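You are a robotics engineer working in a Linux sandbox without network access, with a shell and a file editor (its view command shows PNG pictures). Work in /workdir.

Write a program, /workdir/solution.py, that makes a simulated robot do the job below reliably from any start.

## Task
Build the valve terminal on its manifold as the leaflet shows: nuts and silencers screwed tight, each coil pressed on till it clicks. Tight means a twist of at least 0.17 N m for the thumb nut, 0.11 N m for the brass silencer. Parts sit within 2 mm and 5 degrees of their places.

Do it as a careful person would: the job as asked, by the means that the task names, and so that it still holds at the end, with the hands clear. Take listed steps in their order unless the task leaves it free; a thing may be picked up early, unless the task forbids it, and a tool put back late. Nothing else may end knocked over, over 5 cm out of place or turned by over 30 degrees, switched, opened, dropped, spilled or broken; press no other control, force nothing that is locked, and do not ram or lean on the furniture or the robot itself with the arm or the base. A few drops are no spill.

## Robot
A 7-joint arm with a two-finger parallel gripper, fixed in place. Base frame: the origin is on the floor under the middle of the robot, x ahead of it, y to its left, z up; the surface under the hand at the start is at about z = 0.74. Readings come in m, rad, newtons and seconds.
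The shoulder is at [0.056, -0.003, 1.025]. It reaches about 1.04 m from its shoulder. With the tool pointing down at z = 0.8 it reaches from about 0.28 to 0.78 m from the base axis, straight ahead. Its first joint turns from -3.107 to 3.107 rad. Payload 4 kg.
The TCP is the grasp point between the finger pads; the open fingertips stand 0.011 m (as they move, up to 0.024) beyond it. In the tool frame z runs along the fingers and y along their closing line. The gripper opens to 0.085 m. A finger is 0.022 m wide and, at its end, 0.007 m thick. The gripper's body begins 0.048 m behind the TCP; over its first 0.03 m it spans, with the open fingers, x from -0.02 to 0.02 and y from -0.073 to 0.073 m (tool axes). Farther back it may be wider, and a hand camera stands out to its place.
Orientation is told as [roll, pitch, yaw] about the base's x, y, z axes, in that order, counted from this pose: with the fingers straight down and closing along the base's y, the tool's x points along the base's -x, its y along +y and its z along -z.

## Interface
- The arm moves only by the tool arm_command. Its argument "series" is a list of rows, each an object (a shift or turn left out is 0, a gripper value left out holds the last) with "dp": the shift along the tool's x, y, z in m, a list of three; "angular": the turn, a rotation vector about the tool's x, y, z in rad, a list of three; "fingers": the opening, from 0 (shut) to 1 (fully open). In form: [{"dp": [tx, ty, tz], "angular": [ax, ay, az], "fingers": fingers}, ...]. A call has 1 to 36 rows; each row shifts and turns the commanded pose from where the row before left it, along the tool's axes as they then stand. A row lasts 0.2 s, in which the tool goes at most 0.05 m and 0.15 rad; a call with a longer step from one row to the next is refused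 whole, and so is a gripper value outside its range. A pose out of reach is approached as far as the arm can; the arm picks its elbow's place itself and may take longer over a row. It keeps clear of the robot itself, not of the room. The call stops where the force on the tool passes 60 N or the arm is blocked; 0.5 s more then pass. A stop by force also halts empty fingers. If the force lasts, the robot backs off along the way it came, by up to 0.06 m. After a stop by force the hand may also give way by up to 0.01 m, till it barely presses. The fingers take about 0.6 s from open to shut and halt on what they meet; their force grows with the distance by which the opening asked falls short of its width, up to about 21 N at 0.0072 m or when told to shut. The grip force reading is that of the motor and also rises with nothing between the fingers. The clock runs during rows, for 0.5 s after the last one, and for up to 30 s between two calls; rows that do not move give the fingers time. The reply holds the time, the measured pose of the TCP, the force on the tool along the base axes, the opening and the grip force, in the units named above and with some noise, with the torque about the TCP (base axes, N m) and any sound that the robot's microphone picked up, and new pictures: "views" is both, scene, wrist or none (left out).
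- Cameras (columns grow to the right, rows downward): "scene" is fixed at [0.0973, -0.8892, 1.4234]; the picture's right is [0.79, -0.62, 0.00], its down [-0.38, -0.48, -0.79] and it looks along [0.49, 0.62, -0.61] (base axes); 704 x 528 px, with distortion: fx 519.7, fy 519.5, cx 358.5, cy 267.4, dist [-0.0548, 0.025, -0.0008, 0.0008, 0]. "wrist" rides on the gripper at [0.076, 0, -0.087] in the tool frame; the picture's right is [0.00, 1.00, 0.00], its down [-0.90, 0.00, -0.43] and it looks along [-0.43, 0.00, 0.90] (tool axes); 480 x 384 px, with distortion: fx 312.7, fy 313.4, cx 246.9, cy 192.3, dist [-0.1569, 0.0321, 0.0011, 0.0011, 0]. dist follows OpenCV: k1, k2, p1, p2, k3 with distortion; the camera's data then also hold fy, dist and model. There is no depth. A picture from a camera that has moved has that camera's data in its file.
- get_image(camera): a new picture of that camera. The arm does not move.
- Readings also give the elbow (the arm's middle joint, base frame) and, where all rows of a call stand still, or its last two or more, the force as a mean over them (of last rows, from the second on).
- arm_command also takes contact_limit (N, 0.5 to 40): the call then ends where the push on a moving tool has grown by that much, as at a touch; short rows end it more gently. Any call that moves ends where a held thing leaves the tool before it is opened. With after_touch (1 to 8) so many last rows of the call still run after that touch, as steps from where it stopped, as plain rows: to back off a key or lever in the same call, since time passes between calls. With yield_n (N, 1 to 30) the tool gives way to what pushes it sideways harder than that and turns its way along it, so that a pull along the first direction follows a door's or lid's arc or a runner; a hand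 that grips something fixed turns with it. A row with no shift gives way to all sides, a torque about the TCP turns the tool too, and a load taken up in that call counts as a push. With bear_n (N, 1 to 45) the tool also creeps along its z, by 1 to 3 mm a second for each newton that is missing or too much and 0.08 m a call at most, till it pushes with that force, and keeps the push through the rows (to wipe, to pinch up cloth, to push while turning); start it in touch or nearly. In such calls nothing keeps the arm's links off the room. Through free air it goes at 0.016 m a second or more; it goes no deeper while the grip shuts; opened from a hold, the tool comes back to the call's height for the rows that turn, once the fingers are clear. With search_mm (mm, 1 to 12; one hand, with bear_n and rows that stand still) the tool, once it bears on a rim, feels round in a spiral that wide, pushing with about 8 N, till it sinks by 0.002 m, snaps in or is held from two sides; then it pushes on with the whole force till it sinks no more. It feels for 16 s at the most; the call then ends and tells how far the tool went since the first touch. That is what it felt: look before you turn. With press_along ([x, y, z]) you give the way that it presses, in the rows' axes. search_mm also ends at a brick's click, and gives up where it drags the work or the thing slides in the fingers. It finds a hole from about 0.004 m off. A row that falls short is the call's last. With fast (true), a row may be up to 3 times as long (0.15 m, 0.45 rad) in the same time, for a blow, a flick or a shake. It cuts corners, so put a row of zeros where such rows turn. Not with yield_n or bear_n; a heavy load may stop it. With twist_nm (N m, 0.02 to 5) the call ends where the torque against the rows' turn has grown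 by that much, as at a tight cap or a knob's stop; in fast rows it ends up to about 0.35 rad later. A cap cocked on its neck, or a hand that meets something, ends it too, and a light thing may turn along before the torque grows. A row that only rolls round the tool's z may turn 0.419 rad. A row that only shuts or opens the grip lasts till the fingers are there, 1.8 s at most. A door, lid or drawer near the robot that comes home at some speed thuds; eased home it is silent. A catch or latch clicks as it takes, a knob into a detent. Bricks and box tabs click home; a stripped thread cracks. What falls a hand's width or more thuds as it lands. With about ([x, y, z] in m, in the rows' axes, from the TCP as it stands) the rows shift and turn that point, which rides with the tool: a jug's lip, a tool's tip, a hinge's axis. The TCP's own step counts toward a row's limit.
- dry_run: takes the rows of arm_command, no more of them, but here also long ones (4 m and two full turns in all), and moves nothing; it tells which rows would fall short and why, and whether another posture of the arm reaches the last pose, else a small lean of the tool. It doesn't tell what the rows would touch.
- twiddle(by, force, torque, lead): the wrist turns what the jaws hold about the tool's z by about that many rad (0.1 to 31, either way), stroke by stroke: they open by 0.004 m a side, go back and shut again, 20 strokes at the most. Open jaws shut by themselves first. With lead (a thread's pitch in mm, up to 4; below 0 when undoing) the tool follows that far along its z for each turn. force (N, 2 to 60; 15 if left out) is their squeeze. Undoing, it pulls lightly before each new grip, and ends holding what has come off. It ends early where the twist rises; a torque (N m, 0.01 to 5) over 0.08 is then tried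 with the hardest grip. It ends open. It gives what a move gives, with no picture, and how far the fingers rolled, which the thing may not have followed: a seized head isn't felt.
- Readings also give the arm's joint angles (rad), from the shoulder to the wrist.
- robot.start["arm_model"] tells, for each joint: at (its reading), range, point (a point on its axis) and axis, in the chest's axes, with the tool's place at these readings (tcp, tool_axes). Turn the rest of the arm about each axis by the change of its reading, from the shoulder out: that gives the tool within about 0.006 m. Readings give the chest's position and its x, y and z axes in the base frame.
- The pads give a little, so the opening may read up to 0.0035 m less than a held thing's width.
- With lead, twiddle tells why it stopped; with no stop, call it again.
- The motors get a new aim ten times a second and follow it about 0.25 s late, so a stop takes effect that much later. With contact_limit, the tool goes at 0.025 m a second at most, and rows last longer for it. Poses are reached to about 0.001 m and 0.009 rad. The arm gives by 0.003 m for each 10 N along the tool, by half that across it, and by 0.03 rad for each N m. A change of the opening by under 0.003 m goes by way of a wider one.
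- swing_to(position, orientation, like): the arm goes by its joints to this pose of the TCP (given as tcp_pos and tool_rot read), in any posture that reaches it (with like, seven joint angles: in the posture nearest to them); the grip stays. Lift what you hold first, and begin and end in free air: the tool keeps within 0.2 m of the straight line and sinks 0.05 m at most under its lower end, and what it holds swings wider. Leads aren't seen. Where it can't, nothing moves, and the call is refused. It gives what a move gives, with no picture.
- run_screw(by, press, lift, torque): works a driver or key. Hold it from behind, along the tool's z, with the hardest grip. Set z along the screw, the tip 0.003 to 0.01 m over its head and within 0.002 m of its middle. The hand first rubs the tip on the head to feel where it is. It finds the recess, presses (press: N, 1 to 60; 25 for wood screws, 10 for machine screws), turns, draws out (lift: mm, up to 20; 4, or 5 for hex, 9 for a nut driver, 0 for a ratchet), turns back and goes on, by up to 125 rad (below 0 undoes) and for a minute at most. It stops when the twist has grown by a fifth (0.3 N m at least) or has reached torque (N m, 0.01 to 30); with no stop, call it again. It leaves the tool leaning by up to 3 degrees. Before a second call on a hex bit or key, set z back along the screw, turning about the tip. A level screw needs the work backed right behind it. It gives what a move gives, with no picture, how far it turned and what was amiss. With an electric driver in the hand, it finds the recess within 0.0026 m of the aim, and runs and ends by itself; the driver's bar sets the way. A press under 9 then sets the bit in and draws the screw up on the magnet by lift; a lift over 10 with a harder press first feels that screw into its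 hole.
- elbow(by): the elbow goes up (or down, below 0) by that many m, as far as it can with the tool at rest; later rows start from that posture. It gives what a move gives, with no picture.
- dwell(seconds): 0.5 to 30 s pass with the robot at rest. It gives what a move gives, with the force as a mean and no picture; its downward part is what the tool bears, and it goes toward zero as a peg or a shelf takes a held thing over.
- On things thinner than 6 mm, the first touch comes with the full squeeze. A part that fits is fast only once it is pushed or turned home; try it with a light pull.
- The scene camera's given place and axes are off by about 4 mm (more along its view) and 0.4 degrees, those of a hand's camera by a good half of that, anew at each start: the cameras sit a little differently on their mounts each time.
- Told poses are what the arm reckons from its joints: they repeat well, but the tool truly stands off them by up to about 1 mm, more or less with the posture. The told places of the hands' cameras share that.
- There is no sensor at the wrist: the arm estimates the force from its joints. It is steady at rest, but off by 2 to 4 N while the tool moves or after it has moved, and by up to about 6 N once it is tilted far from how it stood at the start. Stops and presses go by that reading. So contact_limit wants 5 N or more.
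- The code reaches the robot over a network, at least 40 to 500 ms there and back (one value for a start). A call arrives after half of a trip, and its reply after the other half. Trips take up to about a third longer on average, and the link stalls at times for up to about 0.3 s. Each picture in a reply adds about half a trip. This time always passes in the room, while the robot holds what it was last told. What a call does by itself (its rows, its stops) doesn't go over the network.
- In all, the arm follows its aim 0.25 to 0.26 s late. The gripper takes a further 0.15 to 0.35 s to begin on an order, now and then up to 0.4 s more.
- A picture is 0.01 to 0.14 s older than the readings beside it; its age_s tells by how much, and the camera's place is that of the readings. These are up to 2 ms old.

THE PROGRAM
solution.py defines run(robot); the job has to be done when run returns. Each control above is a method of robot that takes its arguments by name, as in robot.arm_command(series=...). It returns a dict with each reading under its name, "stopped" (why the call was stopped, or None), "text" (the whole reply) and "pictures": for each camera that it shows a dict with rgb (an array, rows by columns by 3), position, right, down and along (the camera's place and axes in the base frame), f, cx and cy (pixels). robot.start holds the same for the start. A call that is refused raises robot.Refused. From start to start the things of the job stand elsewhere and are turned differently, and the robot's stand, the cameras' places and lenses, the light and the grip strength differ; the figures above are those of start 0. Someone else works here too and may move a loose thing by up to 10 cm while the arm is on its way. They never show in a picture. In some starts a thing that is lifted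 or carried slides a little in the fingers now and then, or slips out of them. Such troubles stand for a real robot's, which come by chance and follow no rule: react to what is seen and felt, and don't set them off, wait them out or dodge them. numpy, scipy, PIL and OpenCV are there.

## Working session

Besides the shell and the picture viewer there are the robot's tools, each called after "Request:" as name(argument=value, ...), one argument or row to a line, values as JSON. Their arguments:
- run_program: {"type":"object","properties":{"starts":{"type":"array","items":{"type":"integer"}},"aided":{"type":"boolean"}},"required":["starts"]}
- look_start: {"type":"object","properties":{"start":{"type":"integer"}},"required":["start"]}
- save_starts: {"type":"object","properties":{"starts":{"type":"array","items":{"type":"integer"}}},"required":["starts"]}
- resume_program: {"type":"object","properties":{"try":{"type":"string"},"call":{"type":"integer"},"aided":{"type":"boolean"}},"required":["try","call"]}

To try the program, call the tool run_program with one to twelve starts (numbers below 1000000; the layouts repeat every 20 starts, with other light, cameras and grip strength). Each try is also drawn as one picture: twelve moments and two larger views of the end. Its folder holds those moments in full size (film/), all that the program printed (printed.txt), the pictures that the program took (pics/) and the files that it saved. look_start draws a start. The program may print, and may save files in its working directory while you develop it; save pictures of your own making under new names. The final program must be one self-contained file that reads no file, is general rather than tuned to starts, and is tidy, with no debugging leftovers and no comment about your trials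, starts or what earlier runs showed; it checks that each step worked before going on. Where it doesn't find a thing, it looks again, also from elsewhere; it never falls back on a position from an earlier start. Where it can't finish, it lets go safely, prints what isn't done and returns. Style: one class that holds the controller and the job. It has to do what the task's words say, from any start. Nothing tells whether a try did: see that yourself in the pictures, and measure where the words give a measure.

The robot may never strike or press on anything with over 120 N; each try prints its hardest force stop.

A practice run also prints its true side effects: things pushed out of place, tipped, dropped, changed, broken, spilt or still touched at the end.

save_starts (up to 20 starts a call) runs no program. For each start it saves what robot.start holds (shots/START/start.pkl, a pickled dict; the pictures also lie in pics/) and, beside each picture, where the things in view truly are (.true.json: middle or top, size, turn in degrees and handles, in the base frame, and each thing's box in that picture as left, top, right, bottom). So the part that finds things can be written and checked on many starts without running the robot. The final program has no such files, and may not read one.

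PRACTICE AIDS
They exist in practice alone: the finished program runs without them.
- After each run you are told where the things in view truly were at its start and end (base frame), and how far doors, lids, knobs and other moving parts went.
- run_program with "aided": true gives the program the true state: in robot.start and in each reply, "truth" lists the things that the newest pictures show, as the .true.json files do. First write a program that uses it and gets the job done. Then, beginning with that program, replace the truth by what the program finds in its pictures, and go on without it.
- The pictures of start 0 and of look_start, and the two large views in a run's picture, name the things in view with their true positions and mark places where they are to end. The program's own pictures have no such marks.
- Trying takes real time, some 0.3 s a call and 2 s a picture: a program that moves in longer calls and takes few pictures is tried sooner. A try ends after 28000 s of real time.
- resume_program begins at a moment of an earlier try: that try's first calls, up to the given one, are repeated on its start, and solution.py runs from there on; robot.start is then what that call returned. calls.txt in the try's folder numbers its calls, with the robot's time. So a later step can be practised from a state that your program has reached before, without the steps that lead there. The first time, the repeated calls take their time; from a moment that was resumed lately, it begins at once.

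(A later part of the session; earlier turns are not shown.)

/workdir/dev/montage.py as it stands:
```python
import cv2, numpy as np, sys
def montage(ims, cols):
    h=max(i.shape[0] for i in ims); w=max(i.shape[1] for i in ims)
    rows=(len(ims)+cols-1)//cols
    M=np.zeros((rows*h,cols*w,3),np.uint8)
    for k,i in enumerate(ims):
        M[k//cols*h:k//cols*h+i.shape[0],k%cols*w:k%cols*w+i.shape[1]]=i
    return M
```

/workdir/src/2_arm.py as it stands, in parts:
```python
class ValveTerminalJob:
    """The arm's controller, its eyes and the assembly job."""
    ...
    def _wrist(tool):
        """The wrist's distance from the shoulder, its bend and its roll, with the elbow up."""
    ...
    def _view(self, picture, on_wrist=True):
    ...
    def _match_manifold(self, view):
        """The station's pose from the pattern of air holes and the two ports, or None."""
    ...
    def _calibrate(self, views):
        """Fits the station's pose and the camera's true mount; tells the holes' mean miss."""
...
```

Request:
run_program(
  starts=[0,2,3,6,9,10,11,13,14,16],
  aided=true,
)

```text
start 0: the program crashed; ended at 53 s after 47 calls; force stops 0; side effects: none; picture: runs/010_start0/film.png
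truly, at the start (base frame, m): seal plate middle [0.679, -0.097, 0.758], turned -90.0 degrees; seal plate middle [0.679, -0.14, 0.758], turned -90.0 degrees; seal plate middle [0.679, -0.183, 0.758], turned -90.0 degrees; seal plate middle [0.679, -0.226, 0.758], turned -90.0 degrees; seal plate middle [0.679, -0.269, 0.758], turned -90.0 degrees; blue valve middle [0.383, -0.09, 0.763], turned 145.0 degrees; red valve middle [0.398, 0.128, 0.763], turned -47.0 degrees; blanking block middle [0.447, 0.034, 0.757], turned 105.0 degrees; blue valve middle [0.767, 0.162, 0.763], turned 152.0 degrees; red valve middle [0.493, 0.113, 0.771], turned 125.0 degrees; clamp bar middle [0.595, -0.412, 0.762], turned 0.0 degrees; thumb nut middle [0.754, -0.572, 0.749], turned 130.0 degrees; thumb nut middle [0.497, -0.553, 0.757], turned -93.0 degrees; solenoid coil middle [0.786, -0.407, 0.753], turned 131.0 degrees; solenoid coil middle [0.644, -0.337, 0.753], turned -137.0 degrees; solenoid coil middle [0.33, -0.326, 0.753], turned 37.0 degrees
truly, at the end (base frame, m): seal plate middle [0.679, -0.097, 0.758], turned -90.0 degrees; seal plate middle [0.679, -0.14, 0.758], turned -90.0 degrees; seal plate middle [0.679, -0.183, 0.758], turned -90.0 degrees; seal plate middle [0.679, -0.226, 0.758], turned -90.0 degrees; seal plate middle [0.679, -0.269, 0.758], turned -90.0 degrees; blue valve middle [0.383, -0.09, 0.763], turned 145.0 degrees; red valve middle [0.398, 0.128, 0.763], turned -47.0 degrees; blanking block middle [0.447, 0.034, 0.757], turned 105.0 degrees; red valve middle [0.493, 0.113, 0.771], turned 125.0 degrees; clamp bar middle [0.595, -0.412, 0.762], turned 0.0 degrees; thumb nut middle [0.754, -0.572, 0.749], turned 130.0 degrees; thumb nut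 middle [0.497, -0.553, 0.757], turned -93.0 degrees; solenoid coil middle [0.786, -0.407, 0.753], turned 131.0 degrees; solenoid coil middle [0.644, -0.337, 0.753], turned -137.0 degrees; solenoid coil middle [0.33, -0.326, 0.753], turned 37.0 degrees; solenoid coil middle [0.367, -0.561, 0.753], turned 29.0 degrees
cal 3.5 [ 548. -197. 1006.] q [-0.56  0.57 -0.31  1.23  0.17  1.36 -1.6 ] [601.55   1.35  -1.48] lag 0.4
cal 6.4 [ 565. -178.  878.] q [-0.51  0.71 -0.29  1.42  0.22  1.04 -1.69] [560.1    1.03  -1.52] lag 0.4
!! None ['out of reach, approached as far as the arm can: row 1']
cal 12.2 [ 547. -187.  877.] q [-0.51  0.68 -0.24  1.48  0.18  1.01 -0.07] [546.5    1.     0.07] lag 0.6
cal 15.9 [ 553. -203.  878.] q [-0.7   0.75 -0.55  1.43  0.42  1.07  1.04] [555.87   1.01   1.36] lag 0.6
station [ 560.415 -190.62   774.356] [ 0.     0.    -0.001] [-0.462 -1.937  5.349] [-2.361  3.165  0.368] 0.10761500093777367
survey 19.4 [ 408. -179.  948.] q [-0.88  0.36 -0.54  1.82  0.21  1.02  0.84] [455.31   1.01   1.05] lag 0.6
!! None ['out of reach, approached as far as the arm can: row 1']
survey 23.9 [402.  17. 949.] q [-0.26  0.22 -0.36  1.96  0.09  0.97  0.82] [414.93   0.97   0.92] lag 0.4
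survey 27.6 [396. 208. 948.] q [ 0.16  0.36 -0.52  1.81  0.2   1.03  0.6 ] [458.48   1.01   0.81] lag 1.2
survey 31.4 [592. 227. 948.] q [ 0.24  0.74 -0.34  1.12  0.23  1.31  0.42] [623.45   1.29   0.57] lag 0.7
survey 34.3 [717. 156. 945.] q [ 0.13  0.76 -0.23  1.13  0.21  0.98  0.21] [622.28   0.96   0.33] lag 0.5
survey 37.2 [640.  23. 948.] q [-0.03  0.73 -0.14  1.12  0.1   1.3   0.08] [624.87   1.3    0.14] lag 0.5
survey 41.1 [ 586. -367.  946.] q [-0.58  0.66  0.06  1.3  -0.05  0.89  0.04] [590.3    0.89   0.  ] lag 0.6
survey 43.9 [ 696. -466.  929.] q [-0.61  0.89  0.06  1.   -0.07  0.7   0.07] [648.     0.7    0.02] lag 1.1
survey 46.8 [ 554. -536.  945.] q [-0.8   0.89  0.06  0.84 -0.05  1.11  0.25] [672.65   1.11   0.22] lag 0.7
survey 49.5 [ 406. -582.  948.] q [-1.02  1.03  0.06  0.48 -0.05  1.63  0.45] [714.56   1.62   0.43] lag 0.4
survey 53.3 [ 411. -385.  948.] q [-0.87  0.58 -0.07  1.38  0.04  1.18  0.59] [569.39   1.17   0.62] lag 0.5
Traceback (most recent call last):
  File "solution.py", line 587, in run
    t=min(T,key=lambda t:norm(np.array(t['centre'])*1000-pos)); T.remove(t); pos=np.array(t['centre'])*1000
                                                                ~~~~~~~~^^^
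ValueError: The truth value of an array with more than one element is ambiguous. Use a.any() or a.all()

start 2: the program crashed; ended at 65 s after 63 calls; force stops 0; side effects: none; picture: runs/010_start2/film.png
truly, at the start (base frame, m): seal plate middle [0.69, 0.222, 0.758], turned -92.0 degrees; seal plate middle [0.689, 0.179, 0.758], turned -92.0 degrees; seal plate middle [0.687, 0.136, 0.758], turned -92.0 degrees; seal plate middle [0.686, 0.093, 0.758], turned -92.0 degrees; seal plate middle [0.685, 0.05, 0.758], turned -92.0 degrees; blue valve middle [0.369, 0.383, 0.763], turned 143.0 degrees; red valve middle [0.712, 0.298, 0.763], turned 97.0 degrees; blanking block middle [0.504, 0.265, 0.761], turned 0.0 degrees; blue valve middle [0.437, 0.251, 0.763], turned 176.0 degrees; red valve middle [0.545, 0.532, 0.771], turned 68.0 degrees; clamp bar middle [0.595, -0.062, 0.762], turned 0.0 degrees; thumb nut middle [0.423, -0.131, 0.749], turned -4.0 degrees; thumb nut middle [0.728, -0.022, 0.749], turned 136.0 degrees; solenoid coil middle [0.385, -0.077, 0.753], turned -150.0 degrees; solenoid coil middle [0.474, -0.182, 0.761], turned 7.0 degrees; solenoid coil middle [0.616, 0.045, 0.761], turned -92.0 degrees
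truly, at the end (base frame, m): seal plate middle [0.69, 0.222, 0.758], turned -92.0 degrees; seal plate middle [0.689, 0.179, 0.758], turned -92.0 degrees; seal plate middle [0.687, 0.136, 0.758], turned -92.0 degrees; seal plate middle [0.686, 0.093, 0.758], turned -92.0 degrees; seal plate middle [0.685, 0.05, 0.758], turned -92.0 degrees; blue valve middle [0.369, 0.383, 0.763], turned 143.0 degrees; red valve middle [0.712, 0.298, 0.763], turned 97.0 degrees; blanking block middle [0.504, 0.265, 0.761], turned 0.0 degrees; blue valve middle [0.437, 0.251, 0.763], turned 176.0 degrees; red valve middle [0.545, 0.532, 0.771], turned 68.0 degrees; clamp bar middle [0.595, -0.062, 0.762], turned 0.0 degrees; thumb nut middle [0.423, -0.131, 0.749], turned -4.0 degrees; thumb nut middle [0.728, -0.022, 0.749], turned 136.0 degrees; solenoid coil middle [0.385, -0.077, 0.753], turned -150.0 degrees; solenoid coil middle [0.474, -0.182, 0.761], turned 7.0 degrees; solenoid coil middle [0.616, 0.045, 0.761], turned -92.0 degrees
006] [-0.884  1.118 -0.264] [-1.922  1.265  0.586] 0.09461089538069362
survey 17.3 [406. 149. 947.] q [ 0.62  0.28  0.27  1.88 -0.08  0.99 -0.96] [443.12   0.99  -1.06] lag 0.5
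survey 20.8 [412. 346. 948.] q [ 0.84  0.52  0.11  1.48 -0.06  1.15 -0.98] [547.22   1.14  -1.04] lag 0.5
survey 23.7 [412. 543. 948.] q [ 1.    0.92  0.01  0.72 -0.01  1.5  -0.86] [688.72   1.5   -0.86] lag 0.9
survey 26.3 [560. 518. 943.] q [ 0.8   0.87  0.    0.89 -0.01  1.09 -0.65] [664.39   1.08  -0.66] lag 0.7
survey 28.9 [693. 446. 927.] q [ 0.6   0.86 -0.01  1.07  0.    0.66 -0.47] [634.74   0.67  -0.47] lag 0.9
survey 32.2 [589. 340. 943.] q [ 0.56  0.63 -0.02  1.35  0.01  0.85 -0.44] [576.91   0.85  -0.43] lag 0.7
survey 36.0 [634. -51. 946.] q [ 0.    0.71  0.19  1.16 -0.13  1.28 -0.47] [619.4    1.28  -0.55] lag 1.5
survey 38.6 [ 723. -168.  943.] q [-0.17  0.76  0.18  1.1  -0.16  0.99 -0.3 ] [629.93   0.98  -0.39] lag 0.8
survey 41.3 [ 593. -231.  946.] q [-0.3   0.72  0.22  1.13 -0.15  1.31 -0.14] [625.11   1.3   -0.24] lag 0.8
survey 44.3 [ 404. -230.  947.] q [-0.41  0.35  0.24  1.77 -0.1   1.03  0.04] [474.01   1.02  -0.06] lag 0.7
survey 47.4 [409. -25. 947.] q [-0.1   0.22 -0.03  1.96  0.01  0.97  0.2 ] [420.4    0.97   0.2 ] lag 0.5
solenoid coil 49.9 [373. -79. 859.] q [-0.25  0.33  0.01  2.18 -0.    0.63  0.39] [352.67   0.63   0.39] lag 0.5
thumb nut 52.1 [ 411. -132.  860.] q [-0.35  0.42  0.02  2.02 -0.01  0.7   0.52] [400.93   0.7    0.5 ] lag 0.2
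thumb nut 56.7 [ 426. -119.  859.] q [ 0.08  0.47  0.55  2.01 -0.35  0.75 -1.15] [409.46   0.71  -1.51] lag 0.3
solenoid coil 59.1 [ 472. -170.  859.] q [-0.11  0.56  0.42  1.79 -0.3   0.85 -0.76] [469.49   0.82  -1.05] lag 0.5
clamp bar 61.8 [589. -51. 860.] q [ 0.09  0.71  0.31  1.48 -0.24  0.99 -0.76] [549.8    0.97  -0.95] lag 0.2
solenoid coil 65.0 [607.  51. 861.] q [ 0.21  0.74  0.21  1.4  -0.17  1.02 -0.62] [567.58   1.01  -0.74] lag 0.8
Traceback (most recent call last):
  File "solution.py", line 587, in run
    t=min(T,key=lambda t:norm(np.array(t['centre'])*1000-pos)); T.remove(t); pos=np.array(t['centre'])*1000
                                                                ~~~~~~~~^^^
ValueError: The truth value of an array with more than one element is ambiguous. Use a.any() or a.all()

start 3: the program crashed; ended at 51 s after 47 calls; force stops 0; side effects: none; picture: runs/010_start3/film.png
truly, at the start (base frame, m): seal plate middle [0.695, 0.324, 0.758], turned -90.0 degrees; seal plate middle [0.696, 0.281, 0.758], turned -90.0 degrees; seal plate middle [0.696, 0.238, 0.758], turned -90.0 degrees; seal plate middle [0.696, 0.195, 0.758], turned -90.0 degrees; seal plate middle [0.697, 0.152, 0.758], turned -90.0 degrees; blue valve middle [0.686, 0.59, 0.763], turned -98.0 degrees; red valve middle [0.39, 0.387, 0.763], turned 157.0 degrees; blanking block middle [0.546, 0.46, 0.761], turned -171.0 degrees; blue valve middle [0.536, 0.541, 0.771], turned -165.0 degrees; red valve middle [0.438, 0.225, 0.763], turned 154.0 degrees; clamp bar middle [0.595, -0.012, 0.762], turned 0.0 degrees; thumb nut middle [0.715, -0.189, 0.752], turned -178.0 degrees; thumb nut middle [0.391, -0.114, 0.749], turned -58.0 degrees; solenoid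 coil middle [0.457, -0.198, 0.753], turned 0.0 degrees; solenoid coil middle [0.803, -0.125, 0.753], turned 10.0 degrees; solenoid coil middle [0.568, 0.019, 0.756], turned -47.0 degrees
truly, at the end (base frame, m): seal plate middle [0.695, 0.324, 0.758], turned -90.0 degrees; seal plate middle [0.696, 0.281, 0.758], turned -90.0 degrees; seal plate middle [0.696, 0.238, 0.758], turned -90.0 degrees; seal plate middle [0.696, 0.195, 0.758], turned -90.0 degrees; seal plate middle [0.697, 0.152, 0.758], turned -90.0 degrees; blue valve middle [0.686, 0.59, 0.763], turned -98.0 degrees; red valve middle [0.39, 0.387, 0.763], turned 157.0 degrees; red valve middle [0.438, 0.225, 0.763], turned 154.0 degrees; clamp bar middle [0.595, -0.012, 0.762], turned 0.0 degrees; thumb nut middle [0.715, -0.189, 0.752], turned -178.0 degrees; thumb nut middle [0.391, -0.114, 0.749], turned -58.0 degrees; solenoid coil middle [0.457, -0.198, 0.753], turned 0.0 degrees; solenoid coil middle [0.803, -0.125, 0.753], turned 10.0 degrees; solenoid coil middle [0.568, 0.019, 0.756], turned -47.0 degrees; solenoid coil middle [0.606, -0.14, 0.761], turned -18.0 degrees; brass silencer middle [0.328, -0.005, 0.761], turned 158.0 degrees
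cal 3.7 [ 565.  221. 1006.] q [ 0.62  0.62  0.4   1.14 -0.23  1.42  1.64] [623.01   1.4    1.47] lag 0.5
cal 6.5 [566. 197. 878.] q [ 0.58  0.72  0.37  1.41 -0.27  1.07  1.72] [566.9    1.04   1.51] lag 0.4
!! None ['out of reach, approached as far as the arm can: row 1']
cal 12.2 [548. 206. 877.] q [ 0.58  0.68  0.3   1.46 -0.23  1.02  0.11] [553.04   1.01  -0.07] lag 0.3
!! None ['out of reach, approached as far as the arm can: row 1']
cal 17.3 [554. 222. 877.] q [ 0.57  0.7   0.26  1.41 -0.2   1.05 -1.2 ] [565.41   1.04  -1.36] lag 0.5
station [559.821 210.126 773.947] [ 0.     0.    -0.001] [-2.999  0.021 -0.508] [0.478 1.796 0.515] 0.06842423757214185
survey 20.5 [407. 199. 948.] q [ 0.65  0.32  0.18  1.81 -0.07  1.01 -0.98] [461.92   1.01  -1.06] lag 0.7
survey 23.3 [409. 397. 947.] q [ 0.87  0.6   0.04  1.35 -0.02  1.2  -0.98] [577.97   1.2   -1.  ] lag 0.6
survey 26.3 [410. 587. 948.] q [ 1.04  1.07  0.05  0.4  -0.04  1.67 -1.17] [720.91   1.67  -1.18] lag 0.8
survey 29.8 [559. 562. 941.] q [ 0.85  0.97  0.04  0.69 -0.05  1.19 -0.97] [692.84   1.18  -0.98] lag 1.3
survey 32.5 [693. 488. 924.] q [ 0.66  0.93  0.02  0.93 -0.04  0.74 -0.77] [658.98   0.74  -0.79] lag 0.9
survey 35.9 [591. 380. 942.] q [ 0.62  0.69  0.01  1.25 -0.03  0.91 -0.74] [600.17   0.91  -0.75] lag 0.1
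survey 39.7 [631.  -6. 948.] q [ 0.1   0.7   0.22  1.18 -0.15  1.28 -0.82] [616.09   1.28  -0.92] lag 0.3
survey 42.3 [ 720. -126.  943.] q [-0.09  0.74  0.22  1.16 -0.19  0.96 -0.62] [618.39   0.95  -0.74] lag 0.6
survey 44.9 [ 591. -186.  947.] q [-0.22  0.68  0.23  1.22 -0.15  1.26 -0.49] [606.81   1.25  -0.6 ] lag 0.6
survey 47.9 [ 401. -186.  947.] q [-0.3   0.3   0.26  1.86 -0.09  1.   -0.34] [451.06   0.99  -0.43] lag 0.5
survey 50.9 [410.  18. 947.] q [ 0.03  0.22 -0.02  1.96  0.01  0.96 -0.21] [420.41   0.97  -0.21] lag 0.8
Traceback (most recent call last):
  File "solution.py", line 587, in run
    t=min(T,key=lambda t:norm(np.array(t['centre'])*1000-pos)); T.remove(t); pos=np.array(t['centre'])*1000
                                                                ~~~~~~~~^^^
ValueError: The truth value of an array with more than one element is ambiguous. Use a.any() or a.all()

start 6: the program ran to its end; ended at 139 s after 112 calls; force stops 0; side effects: none; picture: runs/010_start6/film.png
truly, at the start (base frame, m): seal plate middle [0.683, 0.296, 0.758], turned -90.0 degrees; seal plate middle [0.683, 0.253, 0.758], turned -90.0 degrees; seal plate middle [0.683, 0.21, 0.758], turned -90.0 degrees; seal plate middle [0.683, 0.167, 0.758], turned -90.0 degrees; seal plate middle [0.683, 0.124, 0.758], turned -90.0 degrees; blue valve middle [0.486, 0.164, 0.768], turned -147.0 degrees; red valve middle [0.54, 0.586, 0.768], turned -30.0 degrees; blanking block middle [0.688, 0.573, 0.758], turned 17.0 degrees; blue valve middle [0.484, 0.451, 0.768], turned 134.0 degrees; red valve middle [0.426, 0.224, 0.763], turned -19.0 degrees; clamp bar middle [0.605, -0.004, 0.762], turned 1.0 degrees; thumb nut middle [0.505, 0.099, 0.757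], turned 85.0 degrees; thumb nut middle [0.37, 0.212, 0.749], turned -99.0 degrees; solenoid coil middle [0.396, 0.086, 0.753], turned 24.0 degrees; solenoid coil middle [0.613, -0.048, 0.761], turned -61.0 degrees; solenoid coil middle [0.751, -0.046, 0.751], turned -87.0 degrees
truly, at the end (base frame, m): blue valve middle [0.486, 0.164, 0.768], turned -147.0 degrees; red valve middle [0.54, 0.586, 0.768], turned -30.0 degrees; blanking block middle [0.688, 0.573, 0.758], turned 17.0 degrees; blue valve middle [0.484, 0.451, 0.768], turned 134.0 degrees; red valve middle [0.426, 0.224, 0.763], turned -19.0 degrees; clamp bar middle [0.605, -0.004, 0.762], turned 1.0 degrees; thumb nut middle [0.505, 0.099, 0.757], turned 85.0 degrees; thumb nut middle [0.37, 0.212, 0.749], turned -99.0 degrees; solenoid coil middle [0.396, 0.086, 0.753], turned 24.0 degrees; solenoid coil middle [0.613, -0.048, 0.761], turned -61.0 degrees; brass silencer middle [0.315, 0.096, 0.761], turned 112.0 degrees; valve board middle [0.611, 0.479, 0.744], turned -98.0 degrees; seal rest middle [0.683, 0.21, 0.748], turned -90.0 degrees; valve terminal leaflet middle [0.849, 0.215, 0.873], turned -89.0 degrees; yellow hose plug middle [0.518, 0.931, 0.747], turned 0.0 degrees
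olenoid coil 107.1 [743. -36. 860.] q [-0.    1.09  0.2   0.65 -0.18  1.41 -0.81] [698.03   1.4   -0.87] lag 0.7
solenoid coil 111.9 [745. -57. 860.] q [-0.12  1.11 -0.12  0.61  0.11  1.43  1.08] [701.93   1.43   1.11] lag 0.8
blue valve 116.8 [488. 439. 860.] q [ 0.66  0.9  -0.3   1.09  0.25  1.18  0.87] [629.84   1.17   1.02] lag 0.5
blue valve 121.6 [473. 452. 859.] q [ 0.9   0.88  0.16  1.1  -0.13  1.17 -0.9 ] [629.56   1.16  -0.98] lag 1.0
red valve 124.5 [509. 559. 852.] q [ 0.93  0.93  0.07  1.06 -0.06  0.85 -0.61] [637.68   0.85  -0.66] lag 0.9
red valve 129.3 [528. 552. 854.] q [ 0.7   0.98 -0.38  1.02  0.4   0.9   1.13] [642.23   0.86   1.35] lag 0.5
blanking block 133.6 [645. 524. 839.] q [ 0.65  1.   -0.18  1.09  0.26  0.52  0.53] [629.79   0.51   0.7 ] lag 0.4
blanking block 138.4 [636. 542. 842.] q [ 0.87  1.    0.26  1.09 -0.39  0.54 -1.05] [633.31   0.52  -1.31] lag 0.4

start 9: the program crashed; ended at 67 s after 46 calls; force stops 0; side effects: none; picture: runs/010_start9/film.png
truly, at the start (base frame, m): seal plate middle [0.55, -0.486, 0.758], turned -134.0 degrees; seal plate middle [0.52, -0.517, 0.758], turned -134.0 degrees; seal plate middle [0.49, -0.548, 0.758], turned -134.0 degrees; seal plate middle [0.46, -0.578, 0.758], turned -134.0 degrees; seal plate middle [0.43, -0.609, 0.758], turned -134.0 degrees; blue valve middle [0.593, -0.118, 0.763], turned 115.0 degrees; red valve middle [0.634, -0.437, 0.763], turned -10.0 degrees; blanking block middle [0.767, -0.447, 0.753], turned 15.0 degrees; blue valve middle [0.723, -0.191, 0.763], turned -99.0 degrees; red valve middle [0.547, -0.256, 0.771], turned 140.0 degrees; clamp bar middle [0.271, -0.641, 0.762], turned -45.0 degrees; thumb nut middle [0.026, -0.563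, 0.749], turned 51.0 degrees; thumb nut middle [0.118, -0.766, 0.749], turned -132.0 degrees; solenoid coil middle [-0.039, -0.636, 0.753], turned 106.0 degrees; solenoid coil middle [0.232, -0.798, 0.761], turned 20.0 degrees; solenoid coil middle [0.288, -0.398, 0.753], turned -15.0 degrees
truly, at the end (base frame, m): seal plate middle [0.55, -0.486, 0.758], turned -134.0 degrees; seal plate middle [0.52, -0.517, 0.758], turned -134.0 degrees; seal plate middle [0.49, -0.548, 0.758], turned -134.0 degrees; seal plate middle [0.46, -0.578, 0.758], turned -134.0 degrees; seal plate middle [0.43, -0.609, 0.758], turned -134.0 degrees; blue valve middle [0.593, -0.118, 0.763], turned 115.0 degrees; red valve middle [0.634, -0.437, 0.763], turned -10.0 degrees; blanking block middle [0.767, -0.447, 0.753], turned 15.0 degrees; blue valve middle [0.723, -0.191, 0.763], turned -99.0 degrees; red valve middle [0.547, -0.256, 0.771], turned 140.0 degrees; clamp bar middle [0.271, -0.641, 0.762], turned -45.0 degrees; thumb nut middle [0.026, -0.563, 0.749], turned 51.0 degrees; thumb nut middle [0.118, -0.766, 0.749], turned -132.0 degrees; solenoid coil middle [-0.039, -0.636, 0.753], turned 106.0 degrees; solenoid coil middle [0.232, -0.798, 0.761], turned 20.0 degrees; solenoid coil middle [0.288, -0.398, 0.753], turned -15.0 degrees
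cal 3.3 [ 385. -488. 1006.] q [-1.06  0.72 -0.16  0.96  0.11  1.48 -1.5 ] [653.94   1.47  -1.44] lag 0.1
cal 7.0 [ 414. -447.  877.] q [-0.99  0.77 -0.16  1.28  0.13  1.1  -1.61] [592.74   1.1   -1.52] lag 0.3
cal 11.8 [ 395. -447.  877.] q [-1.22  0.81 -0.56  1.32  0.43  1.13 -0.23] [581.28   1.07   0.08] lag 0.5
!! None ['out of reach, approached as far as the arm can: row 1']
cal 18.7 [ 391. -462.  876.] q [-1.03  0.77 -0.14  1.28  0.11  1.1   1.28] [590.81   1.09   1.35] lag 0.3
station [ 403.674 -459.425  774.205] [ 0.     0.    -0.783] [-0.892 -1.992  1.328] [ 0.423 -1.85  -0.212] 0.05478372057908849
survey 23.2 [ 303. -331.  948.] q [-1.07  0.35 -0.18  1.77  0.07  1.03  1.28] [471.76   1.02   1.34] lag 0.6
survey 26.9 [ 432. -190.  949.] q [-0.72  0.38 -0.33  1.74  0.14  1.04  1.14] [478.46   1.03   1.27] lag 0.5
survey 31.5 [559. -53. 949.] q [-0.37  0.57 -0.43  1.45  0.24  1.17  1.1 ] [552.22   1.14   1.3 ] lag 1.3
survey 36.1 [ 714. -175.  948.] q [-0.31  1.06 -0.26  0.44  0.23  1.65  1.  ] [717.07   1.65   1.06] lag 0.2
survey 39.8 [ 754. -318.  943.] q [-0.48  1.03 -0.21  0.58  0.2   1.25  0.77] [704.68   1.24   0.83] lag 1.0
survey 44.2 [ 614. -353.  947.] q [-0.61  0.96 -0.15  0.65  0.12  1.54  0.54] [697.19   1.54   0.58] lag 0.5
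survey 49.8 [ 299. -599.  944.] q [-1.2   0.67 -0.01  1.28  0.02  0.89  0.41] [592.82   0.89   0.41] lag 0.8
survey 54.1 [ 302. -749.  927.] q [-1.26  0.89 -0.    0.99  0.01  0.71  0.48] [648.3    0.71   0.48] lag 0.3
survey 58.6 [ 150. -700.  944.] q [-1.41  0.82  0.08  0.99 -0.07  1.03  0.31] [648.6    1.03   0.27] lag 0.4
survey 62.3 [  23. -628.  948.] q [-1.6   0.86  0.09  0.85 -0.06  1.44  0.5 ] [670.77   1.43   0.46] lag 0.4
survey 66.8 [ 162. -489.  947.] q [-1.4   0.54 -0.04  1.46  0.03  1.15  0.57] [551.48   1.14   0.58] lag 0.9
Traceback (most recent call last):
  File "solution.py", line 587, in run
    t=min(T,key=lambda t:norm(np.array(t['centre'])*1000-pos)); T.remove(t); pos=np.array(t['centre'])*1000
                                                                ~~~~~~~~^^^
ValueError: The truth value of an array with more than one element is ambiguous. Use a.any() or a.all()

start 10: the program crashed; ended at 63 s after 47 calls; force stops 0; side effects: none; picture: runs/010_start10/film.png
truly, at the start (base frame, m): seal plate middle [0.683, 0.196, 0.758], turned -90.0 degrees; seal plate middle [0.683, 0.153, 0.758], turned -90.0 degrees; seal plate middle [0.683, 0.11, 0.758], turned -90.0 degrees; seal plate middle [0.683, 0.067, 0.758], turned -90.0 degrees; seal plate middle [0.683, 0.024, 0.758], turned -90.0 degrees; blue valve middle [0.534, 0.494, 0.769], turned -144.0 degrees; red valve middle [0.695, 0.272, 0.763], turned 157.0 degrees; blanking block middle [0.573, 0.342, 0.761], turned -7.0 degrees; blue valve middle [0.431, 0.053, 0.763], turned -56.0 degrees; red valve middle [0.496, 0.306, 0.771], turned -128.0 degrees; clamp bar middle [0.595, -0.112, 0.762], turned 0.0 degrees; thumb nut middle [0.701, -0.065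, 0.749], turned -82.0 degrees; thumb nut middle [0.445, -0.322, 0.749], turned -28.0 degrees; solenoid coil middle [0.506, 0.084, 0.761], turned 178.0 degrees; solenoid coil middle [0.776, -0.23, 0.753], turned 160.0 degrees; solenoid coil middle [0.362, 0.042, 0.753], turned -55.0 degrees
truly, at the end (base frame, m): seal plate middle [0.683, 0.153, 0.758], turned -90.0 degrees; seal plate middle [0.683, 0.11, 0.758], turned -90.0 degrees; seal plate middle [0.683, 0.067, 0.758], turned -90.0 degrees; seal plate middle [0.683, 0.024, 0.758], turned -90.0 degrees; blue valve middle [0.534, 0.494, 0.769], turned -144.0 degrees; blanking block middle [0.573, 0.342, 0.761], turned -7.0 degrees; blue valve middle [0.431, 0.053, 0.763], turned -56.0 degrees; red valve middle [0.496, 0.306, 0.771], turned -128.0 degrees; clamp bar middle [0.595, -0.112, 0.762], turned 0.0 degrees; thumb nut middle [0.701, -0.065, 0.749], turned -82.0 degrees; thumb nut middle [0.445, -0.322, 0.749], turned -28.0 degrees; solenoid coil middle [0.506, 0.084, 0.761], turned 178.0 degrees; solenoid coil middle [0.776, -0.23, 0.753], turned 160.0 degrees; solenoid coil middle [0.362, 0.042, 0.753], turned -55.0 degrees; solenoid coil middle [0.417, -0.164, 0.753], turned -139.0 degrees; brass silencer middle [0.407, -0.06, 0.761], turned -175.0 degrees
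!! None ['out of reach, approached as far as the arm can: row 1']
cal 6.5 [ 556.  115. 1006.] q [ 0.13  0.52 -0.17  1.31  0.08  1.33  1.43] [586.56   1.32   1.49] lag 0.3
cal 10.2 [562.  98. 877.] q [ 0.12  0.64 -0.12  1.52  0.09  0.98  1.45] [536.08   0.97   1.52] lag 0.3
cal 14.9 [546. 110. 877.] q [ 0.39  0.62  0.27  1.58 -0.18  0.96  0.09] [523.41   0.95  -0.08] lag 0.4
!! None ['out of reach, approached as far as the arm can: row 1']
cal 21.1 [553. 125. 877.] q [ 0.38  0.63  0.22  1.55 -0.16  0.98 -1.22] [532.97   0.97  -1.35] lag 0.3
station [561.751 110.122 774.116] [ 0.     0.    -0.002] [1.422 0.016 0.936] [-5.746  0.823  0.381] 0.13764058193023868
survey 25.3 [401.  93. 948.] q [ 0.46  0.22  0.24  1.95 -0.06  0.97 -1.3 ] [422.83   0.97  -1.38] lag 0.5
survey 29.0 [407. 287. 948.] q [ 0.74  0.43  0.07  1.64 -0.03  1.07 -1.38] [507.33   1.07  -1.41] lag 0.3
survey 32.6 [412. 484. 948.] q [ 0.93  0.76 -0.03  1.03  0.02  1.34 -1.28] [641.3    1.34  -1.27] lag 0.6
survey 36.0 [558. 460. 941.] q [ 0.71  0.75 -0.06  1.12  0.04  0.97 -1.08] [624.34   0.97  -1.06] lag 0.8
survey 39.6 [726. 412. 940.] q [ 0.55  1.11  0.04  0.38 -0.05  1.35 -1.25] [722.4    1.35  -1.26] lag 0.7
survey 43.2 [637. 307. 948.] q [ 0.5   0.94  0.04  0.68 -0.03  1.52 -1.19] [694.06   1.52  -1.21] lag 0.4
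survey 47.8 [ 622. -110.  947.] q [-0.09  0.7   0.21  1.17 -0.14  1.28 -1.21] [617.28   1.28  -1.3 ] lag 0.5
survey 51.1 [ 713. -222.  941.] q [-0.24  0.78  0.2   1.08 -0.19  1.   -1.06] [634.86   0.99  -1.17] lag 0.6
survey 54.6 [ 582. -290.  948.] q [-0.41  0.76  0.22  1.04 -0.15  1.35 -0.9 ] [640.49   1.34  -1.  ] lag 0.7
survey 58.3 [ 392. -289.  948.] q [-0.54  0.41  0.25  1.69 -0.11  1.06 -0.68] [497.48   1.06  -0.79] lag 0.3
survey 61.9 [400. -97. 948.] q [-0.21  0.22  0.09  1.95 -0.02  0.97 -0.8 ] [421.99   0.97  -0.83] lag 0.4
Traceback (most recent call last):
  File "solution.py", line 587, in run
    t=min(T,key=lambda t:norm(np.array(t['centre'])*1000-pos)); T.remove(t); pos=np.array(t['centre'])*1000
                                                                ~~~~~~~~^^^
ValueError: The truth value of an array with more than one element is ambiguous. Use a.any() or a.all()

start 11: the program ran to its end; ended at 166 s after 114 calls; force stops 0; side effects: none; picture: runs/010_start11/film.png
truly, at the start (base frame, m): seal plate middle [0.68, 0.275, 0.758], turned -86.0 degrees; seal plate middle [0.683, 0.232, 0.758], turned -86.0 degrees; seal plate middle [0.686, 0.189, 0.758], turned -86.0 degrees; seal plate middle [0.689, 0.146, 0.758], turned -86.0 degrees; seal plate middle [0.692, 0.103, 0.758], turned -86.0 degrees; blue valve middle [0.615, 0.609, 0.768], turned -67.0 degrees; red valve middle [0.697, 0.377, 0.763], turned 180.0 degrees; blanking block middle [0.455, 0.279, 0.753], turned 108.0 degrees; blue valve middle [0.482, 0.397, 0.768], turned -114.0 degrees; red valve middle [0.816, 0.452, 0.763], turned 5.0 degrees; clamp bar middle [0.615, -0.006, 0.762], turned 0.0 degrees; thumb nut middle [0.476, -0.151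, 0.752], turned 92.0 degrees; thumb nut middle [0.405, 0.185, 0.749], turned 133.0 degrees; solenoid coil middle [0.476, 0.231, 0.751], turned 71.0 degrees; solenoid coil middle [0.488, 0.154, 0.751], turned -90.0 degrees; solenoid coil middle [0.47, -0.058, 0.751], turned 90.0 degrees
truly, at the end (base frame, m): seal plate middle [0.68, 0.275, 0.758], turned -86.0 degrees; seal plate middle [0.683, 0.232, 0.758], turned -86.0 degrees; seal plate middle [0.686, 0.189, 0.758], turned -86.0 degrees; seal plate middle [0.689, 0.146, 0.758], turned -86.0 degrees; seal plate middle [0.692, 0.103, 0.758], turned -86.0 degrees; blue valve middle [0.615, 0.609, 0.768], turned -67.0 degrees; red valve middle [0.697, 0.377, 0.763], turned 180.0 degrees; blanking block middle [0.455, 0.279, 0.753], turned 108.0 degrees; blue valve middle [0.482, 0.397, 0.768], turned -114.0 degrees; red valve middle [0.816, 0.452, 0.763], turned 5.0 degrees; clamp bar middle [0.615, -0.006, 0.762], turned 0.0 degrees; thumb nut middle [0.476, -0.151, 0.752], turned 92.0 degrees; thumb nut middle [0.405, 0.185, 0.749], turned 133.0 degrees; solenoid coil middle [0.476, 0.231, 0.751], turned 71.0 degrees; solenoid coil middle [0.488, 0.154, 0.751], turned -90.0 degrees; solenoid coil middle [0.47, -0.058, 0.751], turned 90.0 degrees
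 1.56] lag 0.5
thumb nut 132.1 [408. 173. 860.] q [ 0.31  0.46 -0.2   1.97  0.13  0.73  1.18] [414.16   0.72   1.3 ] lag 0.3
thumb nut 137.4 [393. 187. 860.] q [ 0.75  0.44  0.33  2.   -0.21  0.73 -0.49] [409.17   0.72  -0.7 ] lag 0.5
blue valve 141.4 [469. 394. 860.] q [ 0.88  0.78  0.22  1.31 -0.18  1.07 -0.44] [586.86   1.06  -0.57] lag 0.6
blue valve 146.8 [489. 387. 860.] q [ 0.6   0.82 -0.26  1.26  0.21  1.09  1.28] [595.34   1.07   1.43] lag 0.2
red valve 150.4 [672. 348. 854.] q [ 0.44  0.91 -0.17  1.11  0.18  0.83  1.15] [625.89   0.82   1.26] lag 0.5
red valve 156.2 [757. 426. 840.] q [ 0.65  1.06  0.26  0.94 -0.35  0.62 -0.55] [658.84   0.6   -0.76] lag 0.3
blue valve 160.0 [582. 584. 852.] q [ 0.91  1.13  0.24  0.63 -0.24  1.09 -0.57] [700.81   1.09  -0.66] lag 0.1
blue valve 165.4 [600. 575. 854.] q [ 0.8   1.17 -0.04  0.53  0.04  1.14  1.33] [709.68   1.14   1.34] lag 0.2

start 13: the program ran to its end; ended at 108 s after 96 calls; force stops 0; side effects: none; picture: runs/010_start13/film.png
truly, at the start (base frame, m): seal plate middle [0.733, 0.196, 0.758], turned -90.0 degrees; seal plate middle [0.733, 0.153, 0.758], turned -90.0 degrees; seal plate middle [0.733, 0.11, 0.758], turned -90.0 degrees; seal plate middle [0.733, 0.067, 0.758], turned -90.0 degrees; seal plate middle [0.733, 0.024, 0.758], turned -90.0 degrees; blue valve middle [0.593, 0.328, 0.771], turned 100.0 degrees; red valve middle [0.441, 0.092, 0.763], turned -41.0 degrees; blanking block middle [0.825, 0.361, 0.753], turned 108.0 degrees; blue valve middle [0.46, 0.223, 0.763], turned -97.0 degrees; red valve middle [0.591, 0.424, 0.771], turned 23.0 degrees; clamp bar middle [0.645, -0.112, 0.762], turned 0.0 degrees; thumb nut middle [0.576, -0.309, 0.749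], turned -164.0 degrees; thumb nut middle [0.685, -0.309, 0.749], turned -63.0 degrees; solenoid coil middle [0.411, -0.189, 0.753], turned 114.0 degrees; solenoid coil middle [0.554, 0.059, 0.761], turned 146.0 degrees; solenoid coil middle [0.651, -0.15, 0.761], turned -13.0 degrees
truly, at the end (base frame, m): seal plate middle [0.733, 0.196, 0.758], turned -90.0 degrees; seal plate middle [0.733, 0.153, 0.758], turned -90.0 degrees; seal plate middle [0.733, 0.11, 0.758], turned -90.0 degrees; seal plate middle [0.733, 0.067, 0.758], turned -90.0 degrees; seal plate middle [0.733, 0.024, 0.758], turned -90.0 degrees; red valve middle [0.441, 0.092, 0.763], turned -41.0 degrees; blanking block middle [0.825, 0.361, 0.753], turned 108.0 degrees; blue valve middle [0.46, 0.223, 0.763], turned -97.0 degrees; clamp bar middle [0.645, -0.112, 0.762], turned 0.0 degrees; thumb nut middle [0.576, -0.309, 0.749], turned -164.0 degrees; thumb nut middle [0.685, -0.309, 0.749], turned -63.0 degrees; solenoid coil middle [0.411, -0.189, 0.753], turned 114.0 degrees; solenoid coil middle [0.554, 0.059, 0.761], turned 146.0 degrees; solenoid coil middle [0.651, -0.15, 0.761], turned -13.0 degrees; solenoid coil middle [0.615, -0.23, 0.761], turned -43.0 degrees; brass silencer middle [0.66, -0.039, 0.769], turned -68.0 degrees
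encer 83.8 [624. -31. 853.] q [ 0.21  0.65  0.4   1.72 -0.47  0.55 -0.66] [488.98   0.5   -1.07] lag 0.5
clamp bar 86.6 [ 636. -104.  860.] q [ 0.01  0.83  0.37  1.25 -0.3   1.12 -0.34] [601.84   1.09  -0.54] lag 0.3
solenoid coil 88.8 [ 642. -142.  860.] q [-0.06  0.86  0.37  1.18 -0.3   1.15 -0.28] [615.52   1.12  -0.48] lag 0.6
thumb nut 92.1 [ 676. -300.  860.] q [-0.36  1.1   0.35  0.64 -0.32  1.43 -0.15] [699.39   1.41  -0.27] lag 0.4
thumb nut 96.9 [ 646. -301.  853.] q [-0.44  0.8   0.08  1.34 -0.1   0.71  1.01] [581.48   0.71   0.95] lag 0.9
thumb nut 99.3 [ 564. -315.  860.] q [-0.52  0.83  0.09  1.19 -0.07  1.12  1.07] [611.7    1.12   1.02] lag 0.9
thumb nut 104.1 [ 575. -297.  860.] q [-0.25  0.88  0.57  1.2  -0.46  1.18 -0.69] [611.78   1.12  -0.99] lag 0.3
solenoid coil 107.6 [ 406. -179.  861.] q [-0.12  0.47  0.5   1.98 -0.32  0.77 -0.31] [416.17   0.73  -0.64] lag 0.9

start 14: the program ran to its end; ended at 129 s after 100 calls; force stops 0; side effects: none; picture: runs/010_start14/film.png
truly, at the start (base frame, m): seal plate middle [0.745, 0.256, 0.758], turned -94.0 degrees; seal plate middle [0.742, 0.213, 0.758], turned -94.0 degrees; seal plate middle [0.739, 0.17, 0.758], turned -94.0 degrees; seal plate middle [0.736, 0.127, 0.758], turned -94.0 degrees; seal plate middle [0.733, 0.085, 0.758], turned -94.0 degrees; blue valve middle [0.633, 0.508, 0.771], turned 0.0 degrees; red valve middle [0.46, 0.315, 0.763], turned -73.0 degrees; blanking block middle [0.767, 0.516, 0.761], turned -27.0 degrees; blue valve middle [0.488, 0.185, 0.763], turned 155.0 degrees; red valve middle [0.351, 0.364, 0.763], turned 36.0 degrees; clamp bar middle [0.645, -0.062, 0.762], turned 0.0 degrees; thumb nut middle [0.896, -0.094, 0.749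], turned -13.0 degrees; thumb nut middle [0.447, 0.094, 0.749], turned -39.0 degrees; solenoid coil middle [0.53, 0.086, 0.751], turned -87.0 degrees; solenoid coil middle [0.898, -0.161, 0.753], turned -8.0 degrees; solenoid coil middle [0.442, -0.009, 0.753], turned -31.0 degrees
truly, at the end (base frame, m): blue valve middle [0.633, 0.508, 0.771], turned 0.0 degrees; red valve middle [0.46, 0.315, 0.763], turned -73.0 degrees; blanking block middle [0.767, 0.516, 0.761], turned -27.0 degrees; blue valve middle [0.488, 0.185, 0.763], turned 155.0 degrees; red valve middle [0.351, 0.364, 0.763], turned 36.0 degrees; clamp bar middle [0.645, -0.062, 0.762], turned 0.0 degrees; thumb nut middle [0.896, -0.094, 0.749], turned -13.0 degrees; thumb nut middle [0.447, 0.094, 0.749], turned -39.0 degrees; solenoid coil middle [0.53, 0.086, 0.751], turned -87.0 degrees; solenoid coil middle [0.898, -0.161, 0.753], turned -8.0 degrees; solenoid coil middle [0.442, -0.009, 0.753], turned -31.0 degrees; solenoid coil middle [0.667, -0.099, 0.761], turned -93.0 degrees; brass silencer middle [0.691, -0.193, 0.769], turned 178.0 degrees; brass silencer middle [0.38, 0.103, 0.761], turned 110.0 degrees; valve board middle [0.674, 0.481, 0.744], turned -99.0 degrees; seal rest middle [0.739, 0.17, 0.748], turned -94.0 degrees
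g 0.6
brass silencer 99.2 [ 683. -205.  860.] q [-0.33  0.99 -0.04  0.86  0.04  1.29  1.39] [670.6    1.29   1.4 ] lag 0.6
solenoid coil 102.8 [ 834. -160.  841.] q [-0.19  0.99  0.03  1.08 -0.06  0.52  0.94] [632.88   0.52   0.91] lag 1.1
thumb nut 107.4 [811. -92. 904.] q [ 0.08  0.86  0.42  1.2  -0.56  0.63 -0.38] [611.7    0.56  -0.74] lag 0.7
thumb nut 112.2 [853. -92. 882.] q [-0.09  1.2   0.18  0.38 -0.17  1.27  0.85] [722.74   1.27   0.81] lag 0.3
red valve 117.9 [459. 303. 860.] q [0.65 0.64 0.   1.59 0.   0.91 0.83] [519.96   0.91   0.83] lag 0.2
red valve 120.8 [354. 352. 860.] q [ 0.81  0.57 -0.09  1.74  0.07  0.84  0.94] [480.9    0.84   1.  ] lag 0.3
blue valve 125.1 [608. 474. 852.] q [ 0.7   0.96 -0.01  1.01  0.    0.88  0.77] [645.05   0.88   0.78] lag 0.6
blanking block 128.4 [716. 472. 838.] q [ 0.65  1.04  0.08  0.97 -0.13  0.59  0.55] [652.38   0.58   0.48] lag 0.7

start 16: the program crashed; ended at 60 s after 46 calls; force stops 0; side effects: none; picture: runs/010_start16/film.png
truly, at the start (base frame, m): seal plate middle [0.679, 0.171, 0.758], turned -90.0 degrees; seal plate middle [0.679, 0.128, 0.758], turned -90.0 degrees; seal plate middle [0.679, 0.085, 0.758], turned -90.0 degrees; seal plate middle [0.679, 0.042, 0.758], turned -90.0 degrees; seal plate middle [0.679, -0.001, 0.758], turned -90.0 degrees; blue valve middle [0.526, 0.479, 0.771], turned -93.0 degrees; red valve middle [0.375, 0.088, 0.763], turned 16.0 degrees; blanking block middle [0.524, 0.419, 0.761], turned 168.0 degrees; blue valve middle [0.696, 0.288, 0.763], turned 115.0 degrees; red valve middle [0.46, 0.378, 0.771], turned -172.0 degrees; clamp bar middle [0.595, -0.112, 0.762], turned 0.0 degrees; thumb nut middle [0.764, -0.191, 0.749],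 turned -17.0 degrees; thumb nut middle [0.387, -0.258, 0.749], turned -46.0 degrees; solenoid coil middle [0.849, -0.16, 0.753], turned 40.0 degrees; solenoid coil middle [0.41, -0.187, 0.753], turned -41.0 degrees; solenoid coil middle [0.69, -0.064, 0.753], turned -173.0 degrees
truly, at the end (base frame, m): seal plate middle [0.679, 0.171, 0.758], turned -90.0 degrees; seal plate middle [0.679, 0.128, 0.758], turned -90.0 degrees; seal plate middle [0.679, 0.085, 0.758], turned -90.0 degrees; seal plate middle [0.679, 0.042, 0.758], turned -90.0 degrees; seal plate middle [0.679, -0.001, 0.758], turned -90.0 degrees; blue valve middle [0.526, 0.479, 0.771], turned -93.0 degrees; red valve middle [0.375, 0.088, 0.763], turned 16.0 degrees; blanking block middle [0.524, 0.419, 0.761], turned 168.0 degrees; blue valve middle [0.696, 0.288, 0.763], turned 115.0 degrees; red valve middle [0.46, 0.378, 0.771], turned -172.0 degrees; clamp bar middle [0.595, -0.112, 0.762], turned 0.0 degrees; thumb nut middle [0.764, -0.191, 0.749], turned -17.0 degrees; thumb nut middle [0.387, -0.258, 0.749], turned -46.0 degrees; solenoid coil middle [0.849, -0.16, 0.753], turned 40.0 degrees; solenoid coil middle [0.41, -0.187, 0.753], turned -41.0 degrees; solenoid coil middle [0.69, -0.064, 0.753], turned -173.0 degrees
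cal 4.5 [ 558.   43. 1006.] q [ 0.    0.49 -0.13  1.35  0.06  1.31 -1.57] [577.34   1.3   -1.52] lag 0.4
cal 7.7 [558. 124. 877.] q [ 0.18  0.65 -0.11  1.52  0.08  0.98 -1.74] [537.64   0.98  -1.68] lag 0.5
cal 12.0 [547. 108. 877.] q [-0.11  0.69 -0.54  1.56  0.39  1.   -0.41] [523.98   0.95  -0.09] lag 0.6
!! None ['out of reach, approached as far as the arm can: row 1']
cal 17.8 [558.  97. 877.] q [-0.05  0.68 -0.4   1.52  0.29  1.    0.96] [533.61   0.97   1.2 ] lag 0.3
station [559.4   110.768 773.789] [ 0.     0.    -0.002] [-0.204 -0.045 -2.922] [-0.681  4.328 -0.724] 0.0932327421267474
survey 21.8 [393. 132. 948.] q [-0.03  0.28 -0.5   1.92  0.16  0.99  0.85] [427.42   0.98   1.02] lag 0.5
survey 25.8 [386. 321. 947.] q [ 0.38  0.52 -0.6   1.61  0.31  1.12  0.73] [512.09   1.08   1.01] lag 0.3
survey 28.9 [387. 510. 948.] q [ 0.79  0.85 -0.52  0.97  0.39  1.41  0.57] [649.67   1.37   0.78] lag 0.8
survey 32.1 [540. 486. 943.] q [ 0.6   0.8  -0.42  1.09  0.38  1.02  0.38] [629.28   0.98   0.6 ] lag 0.7
survey 36.1 [678. 418. 927.] q [ 0.46  0.81 -0.28  1.21  0.37  0.61  0.16] [606.19   0.58   0.39] lag 1.4
survey 40.4 [637. 332. 948.] q [ 0.46  1.   -0.24  0.58  0.2   1.57  0.02] [704.22   1.57   0.09] lag 0.2
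survey 44.8 [639. -92. 948.] q [-0.21  0.74 -0.11  1.09  0.08  1.31 -0.07] [629.63   1.31  -0.02] lag 0.5
survey 48.6 [ 728. -204.  944.] q [-0.34  0.81 -0.1   1.01  0.09  1.03  0.07] [644.25   1.02   0.12] lag 0.6
survey 52.6 [ 596. -280.  948.] q [-0.49  0.78 -0.01  1.    0.    1.35 -0.09] [646.67   1.35  -0.09] lag 0.4
survey 55.9 [ 400. -285.  948.] q [-0.65  0.41  0.07  1.67 -0.03  1.06 -0.24] [500.56   1.06  -0.27] lag 0.4
survey 59.4 [406. -90. 948.] q [-0.33  0.24 -0.1   1.93  0.03  0.98 -0.35] [426.95   0.98  -0.32] lag 0.2
Traceback (most recent call last):
  File "solution.py", line 587, in run
    t=min(T,key=lambda t:norm(np.array(t['centre'])*1000-pos)); T.remove(t); pos=np.array(t['centre'])*1000
                                                                ~~~~~~~~^^^
ValueError: The truth value of an array with more than one element is ambiguous. Use a.any() or a.all()
```

```bash
cd /workdir && cat runs/010_start0/pics/003_wrist.json; ls runs/010_start0/pics | wc -l
cat > dev/load.py <<'E'
import glob,json,cv2,numpy as np,pickle,importlib.util,sys,os
sys.path.insert(0,'/workdir/dev')
from montage import montage
np.set_printoptions(precision=2,suppress=True,linewidth=170)
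def module():
    src=''.join(open(f).read() for f in sorted(glob.glob('/workdir/src/[0-9]*.py')))
    open('/tmp/sol.py','w').write(src)
    sp=importlib.util.spec_from_file_location('sol','/tmp/sol.py'); m=importlib.util.module_from_spec(sp); sys.modules['sol']=m; sp.loader.exec_module(m); return m
S=module()
RUNS={int(d.split('start')[1]):d for d in sorted(glob.glob('/workdir/runs/009*')+glob.glob('/workdir/runs/010*'))}
def pic(f):
    p=json.load(open(f[:-4]+'.json')); p['rgb']=cv2.imread(f)[...,::-1].copy(); return p
class R: pass
def truth(s):
    T={}
    for f in glob.glob(f'/workdir/shots/{s%20}/pics/*.true.json'):
        for t in json.load(open(f))['things']: T[(t['name'],tuple(t['centre']))]=t
    return list(T.values())
CAM=np.eye(4); CAM[:3,:3]=np.array([[0,1,0],[-np.cos(.4445),0,-np.sin(.4445)],[-np.sin(.4445),0,np.cos(.4445)]]).T; CAM[:3,3]=76,0,-87
def load(s,d=None,ncal=4):
    d=d or RUNS[s]; r=R(); r.start=pickle.load(open(f'/workdir/shots/{s%20}/start.pkl','rb')); r.start.setdefault('stopped',None)
    j=S.ValveTerminalJob(r); V=[]
    for f in sorted(glob.glob(d+'/pics/*_wrist.png'))[1:]:
        v=j._view(pic(f)); v.tool=v.told@np.linalg.inv(CAM); v.opening=85.; v.file=f; V.append(v)
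    j.station=j._match_manifold(V[0]); j._calibrate(V[:ncal])
    for v in V: v.pose=v.told@j.mount
    j.scene=j._view(pic(d+'/pics/000_scene.png'),False)
    return j,V
def save(ims,cols,name='m'): cv2.imwrite(f'/workdir/pics/{name}.png',montage(ims,cols)[...,::-1])
E
cd dev && python - <<'E'
from load import *
ims=[]
for s in sorted(RUNS):
    j,V=load(s)
    print(s,len(V),j.station[:3,3],np.median(V[4].rgb[:240],axis=(0,1)),np.median(V[-1].rgb[:240],axis=(0,1)), np.std(V[5].rgb[150:170,200:220].astype(float),axis=(0,1)))
    ims.append(V[10].rgb)
    print((np.linalg.inv(V[0].told)@V[0].tool)[:3,3],V[1].tool[:3,3])
save(ims,4)
E
```

```text
{"position": [0.5266, -0.2694, 1.0928], "right": [-0.9584, 0.2855, 0.0015], "down": [0.2584, 0.8651, 0.43], "along": [0.1215, 0.4124, -0.9028], "f": 312.7, "cx": 246.9, "cy": 192.3, "fy": 313.4, "dist": [-0.1569, 0.0321, 0.0011, 0.0011, 0], "model": "radial", "age_s": 0.034}34
0 15 [ 560.41 -190.62  774.36] [138. 143. 152.] [126. 130. 138.] [2.41 2.36 2.37]
[  0.    31.2  111.23] [ 565.   -177.43  877.51]
1 31 [560.23 159.72 773.87] [139. 155. 163.] [140. 154. 163.] [1.26 1.53 1.42]
[ -0.    31.2  111.23] [562.19 142.82 878.08]
2 21 [560.05 160.89 773.91] [148. 161. 173.] [113. 136. 112.] [32.61 29.23 20.33]
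[  0.    31.2  111.23] [558.16 148.38 877.17]
3 15 [559.82 210.13 773.95] [136. 150. 163.] [148. 162. 176.] [3.45 3.53 3.79]
[  0.    31.2  111.23] [566.25 196.8  877.59]
6 37 [559.67 210.01 773.87] [139. 145. 146.] [206. 208. 182.] [1.74 1.89 1.85]
[  0.    31.2  111.23] [562.13 198.15 878.17]
9 15 [ 403.67 -459.43  774.2 ] [129. 145. 166.] [108. 121. 139.] [1.74 1.71 1.92]
[  0.    31.2  111.23] [ 415.11 -447.21  877.46]
10 15 [561.75 110.12 774.12] [163. 173. 172.] [169. 178. 177.] [1.48 1.53 1.42]
[  0.    31.2  111.23] [562.39  98.81 877.15]
11 37 [560.29 210.47 774.16] [138. 149. 159.] [162. 163. 150.] [11.18 11.58 11.64]
[  0.    31.2  111.23] [564.05 197.61 877.52]
13 32 [610.39 110.1  774.13] [155. 165. 168.] [155. 165. 167.] [2.72 2.82 2.88]
[  0.    31.2  111.23] [613.77  97.98 877.82]
14 33 [609.71 160.87 773.81] [133. 151. 170.] [124. 139. 156.] [3.66 3.69 4.03]
[  0.    31.2  111.23] [608.11 174.32 877.14]
16 15 [559.4  110.77 773.79] [162. 171. 172.] [172. 180. 181.] [1.42 1.4  1.42]
[  0.    31.2  111.23] [558.06 124.44 877.48]
```

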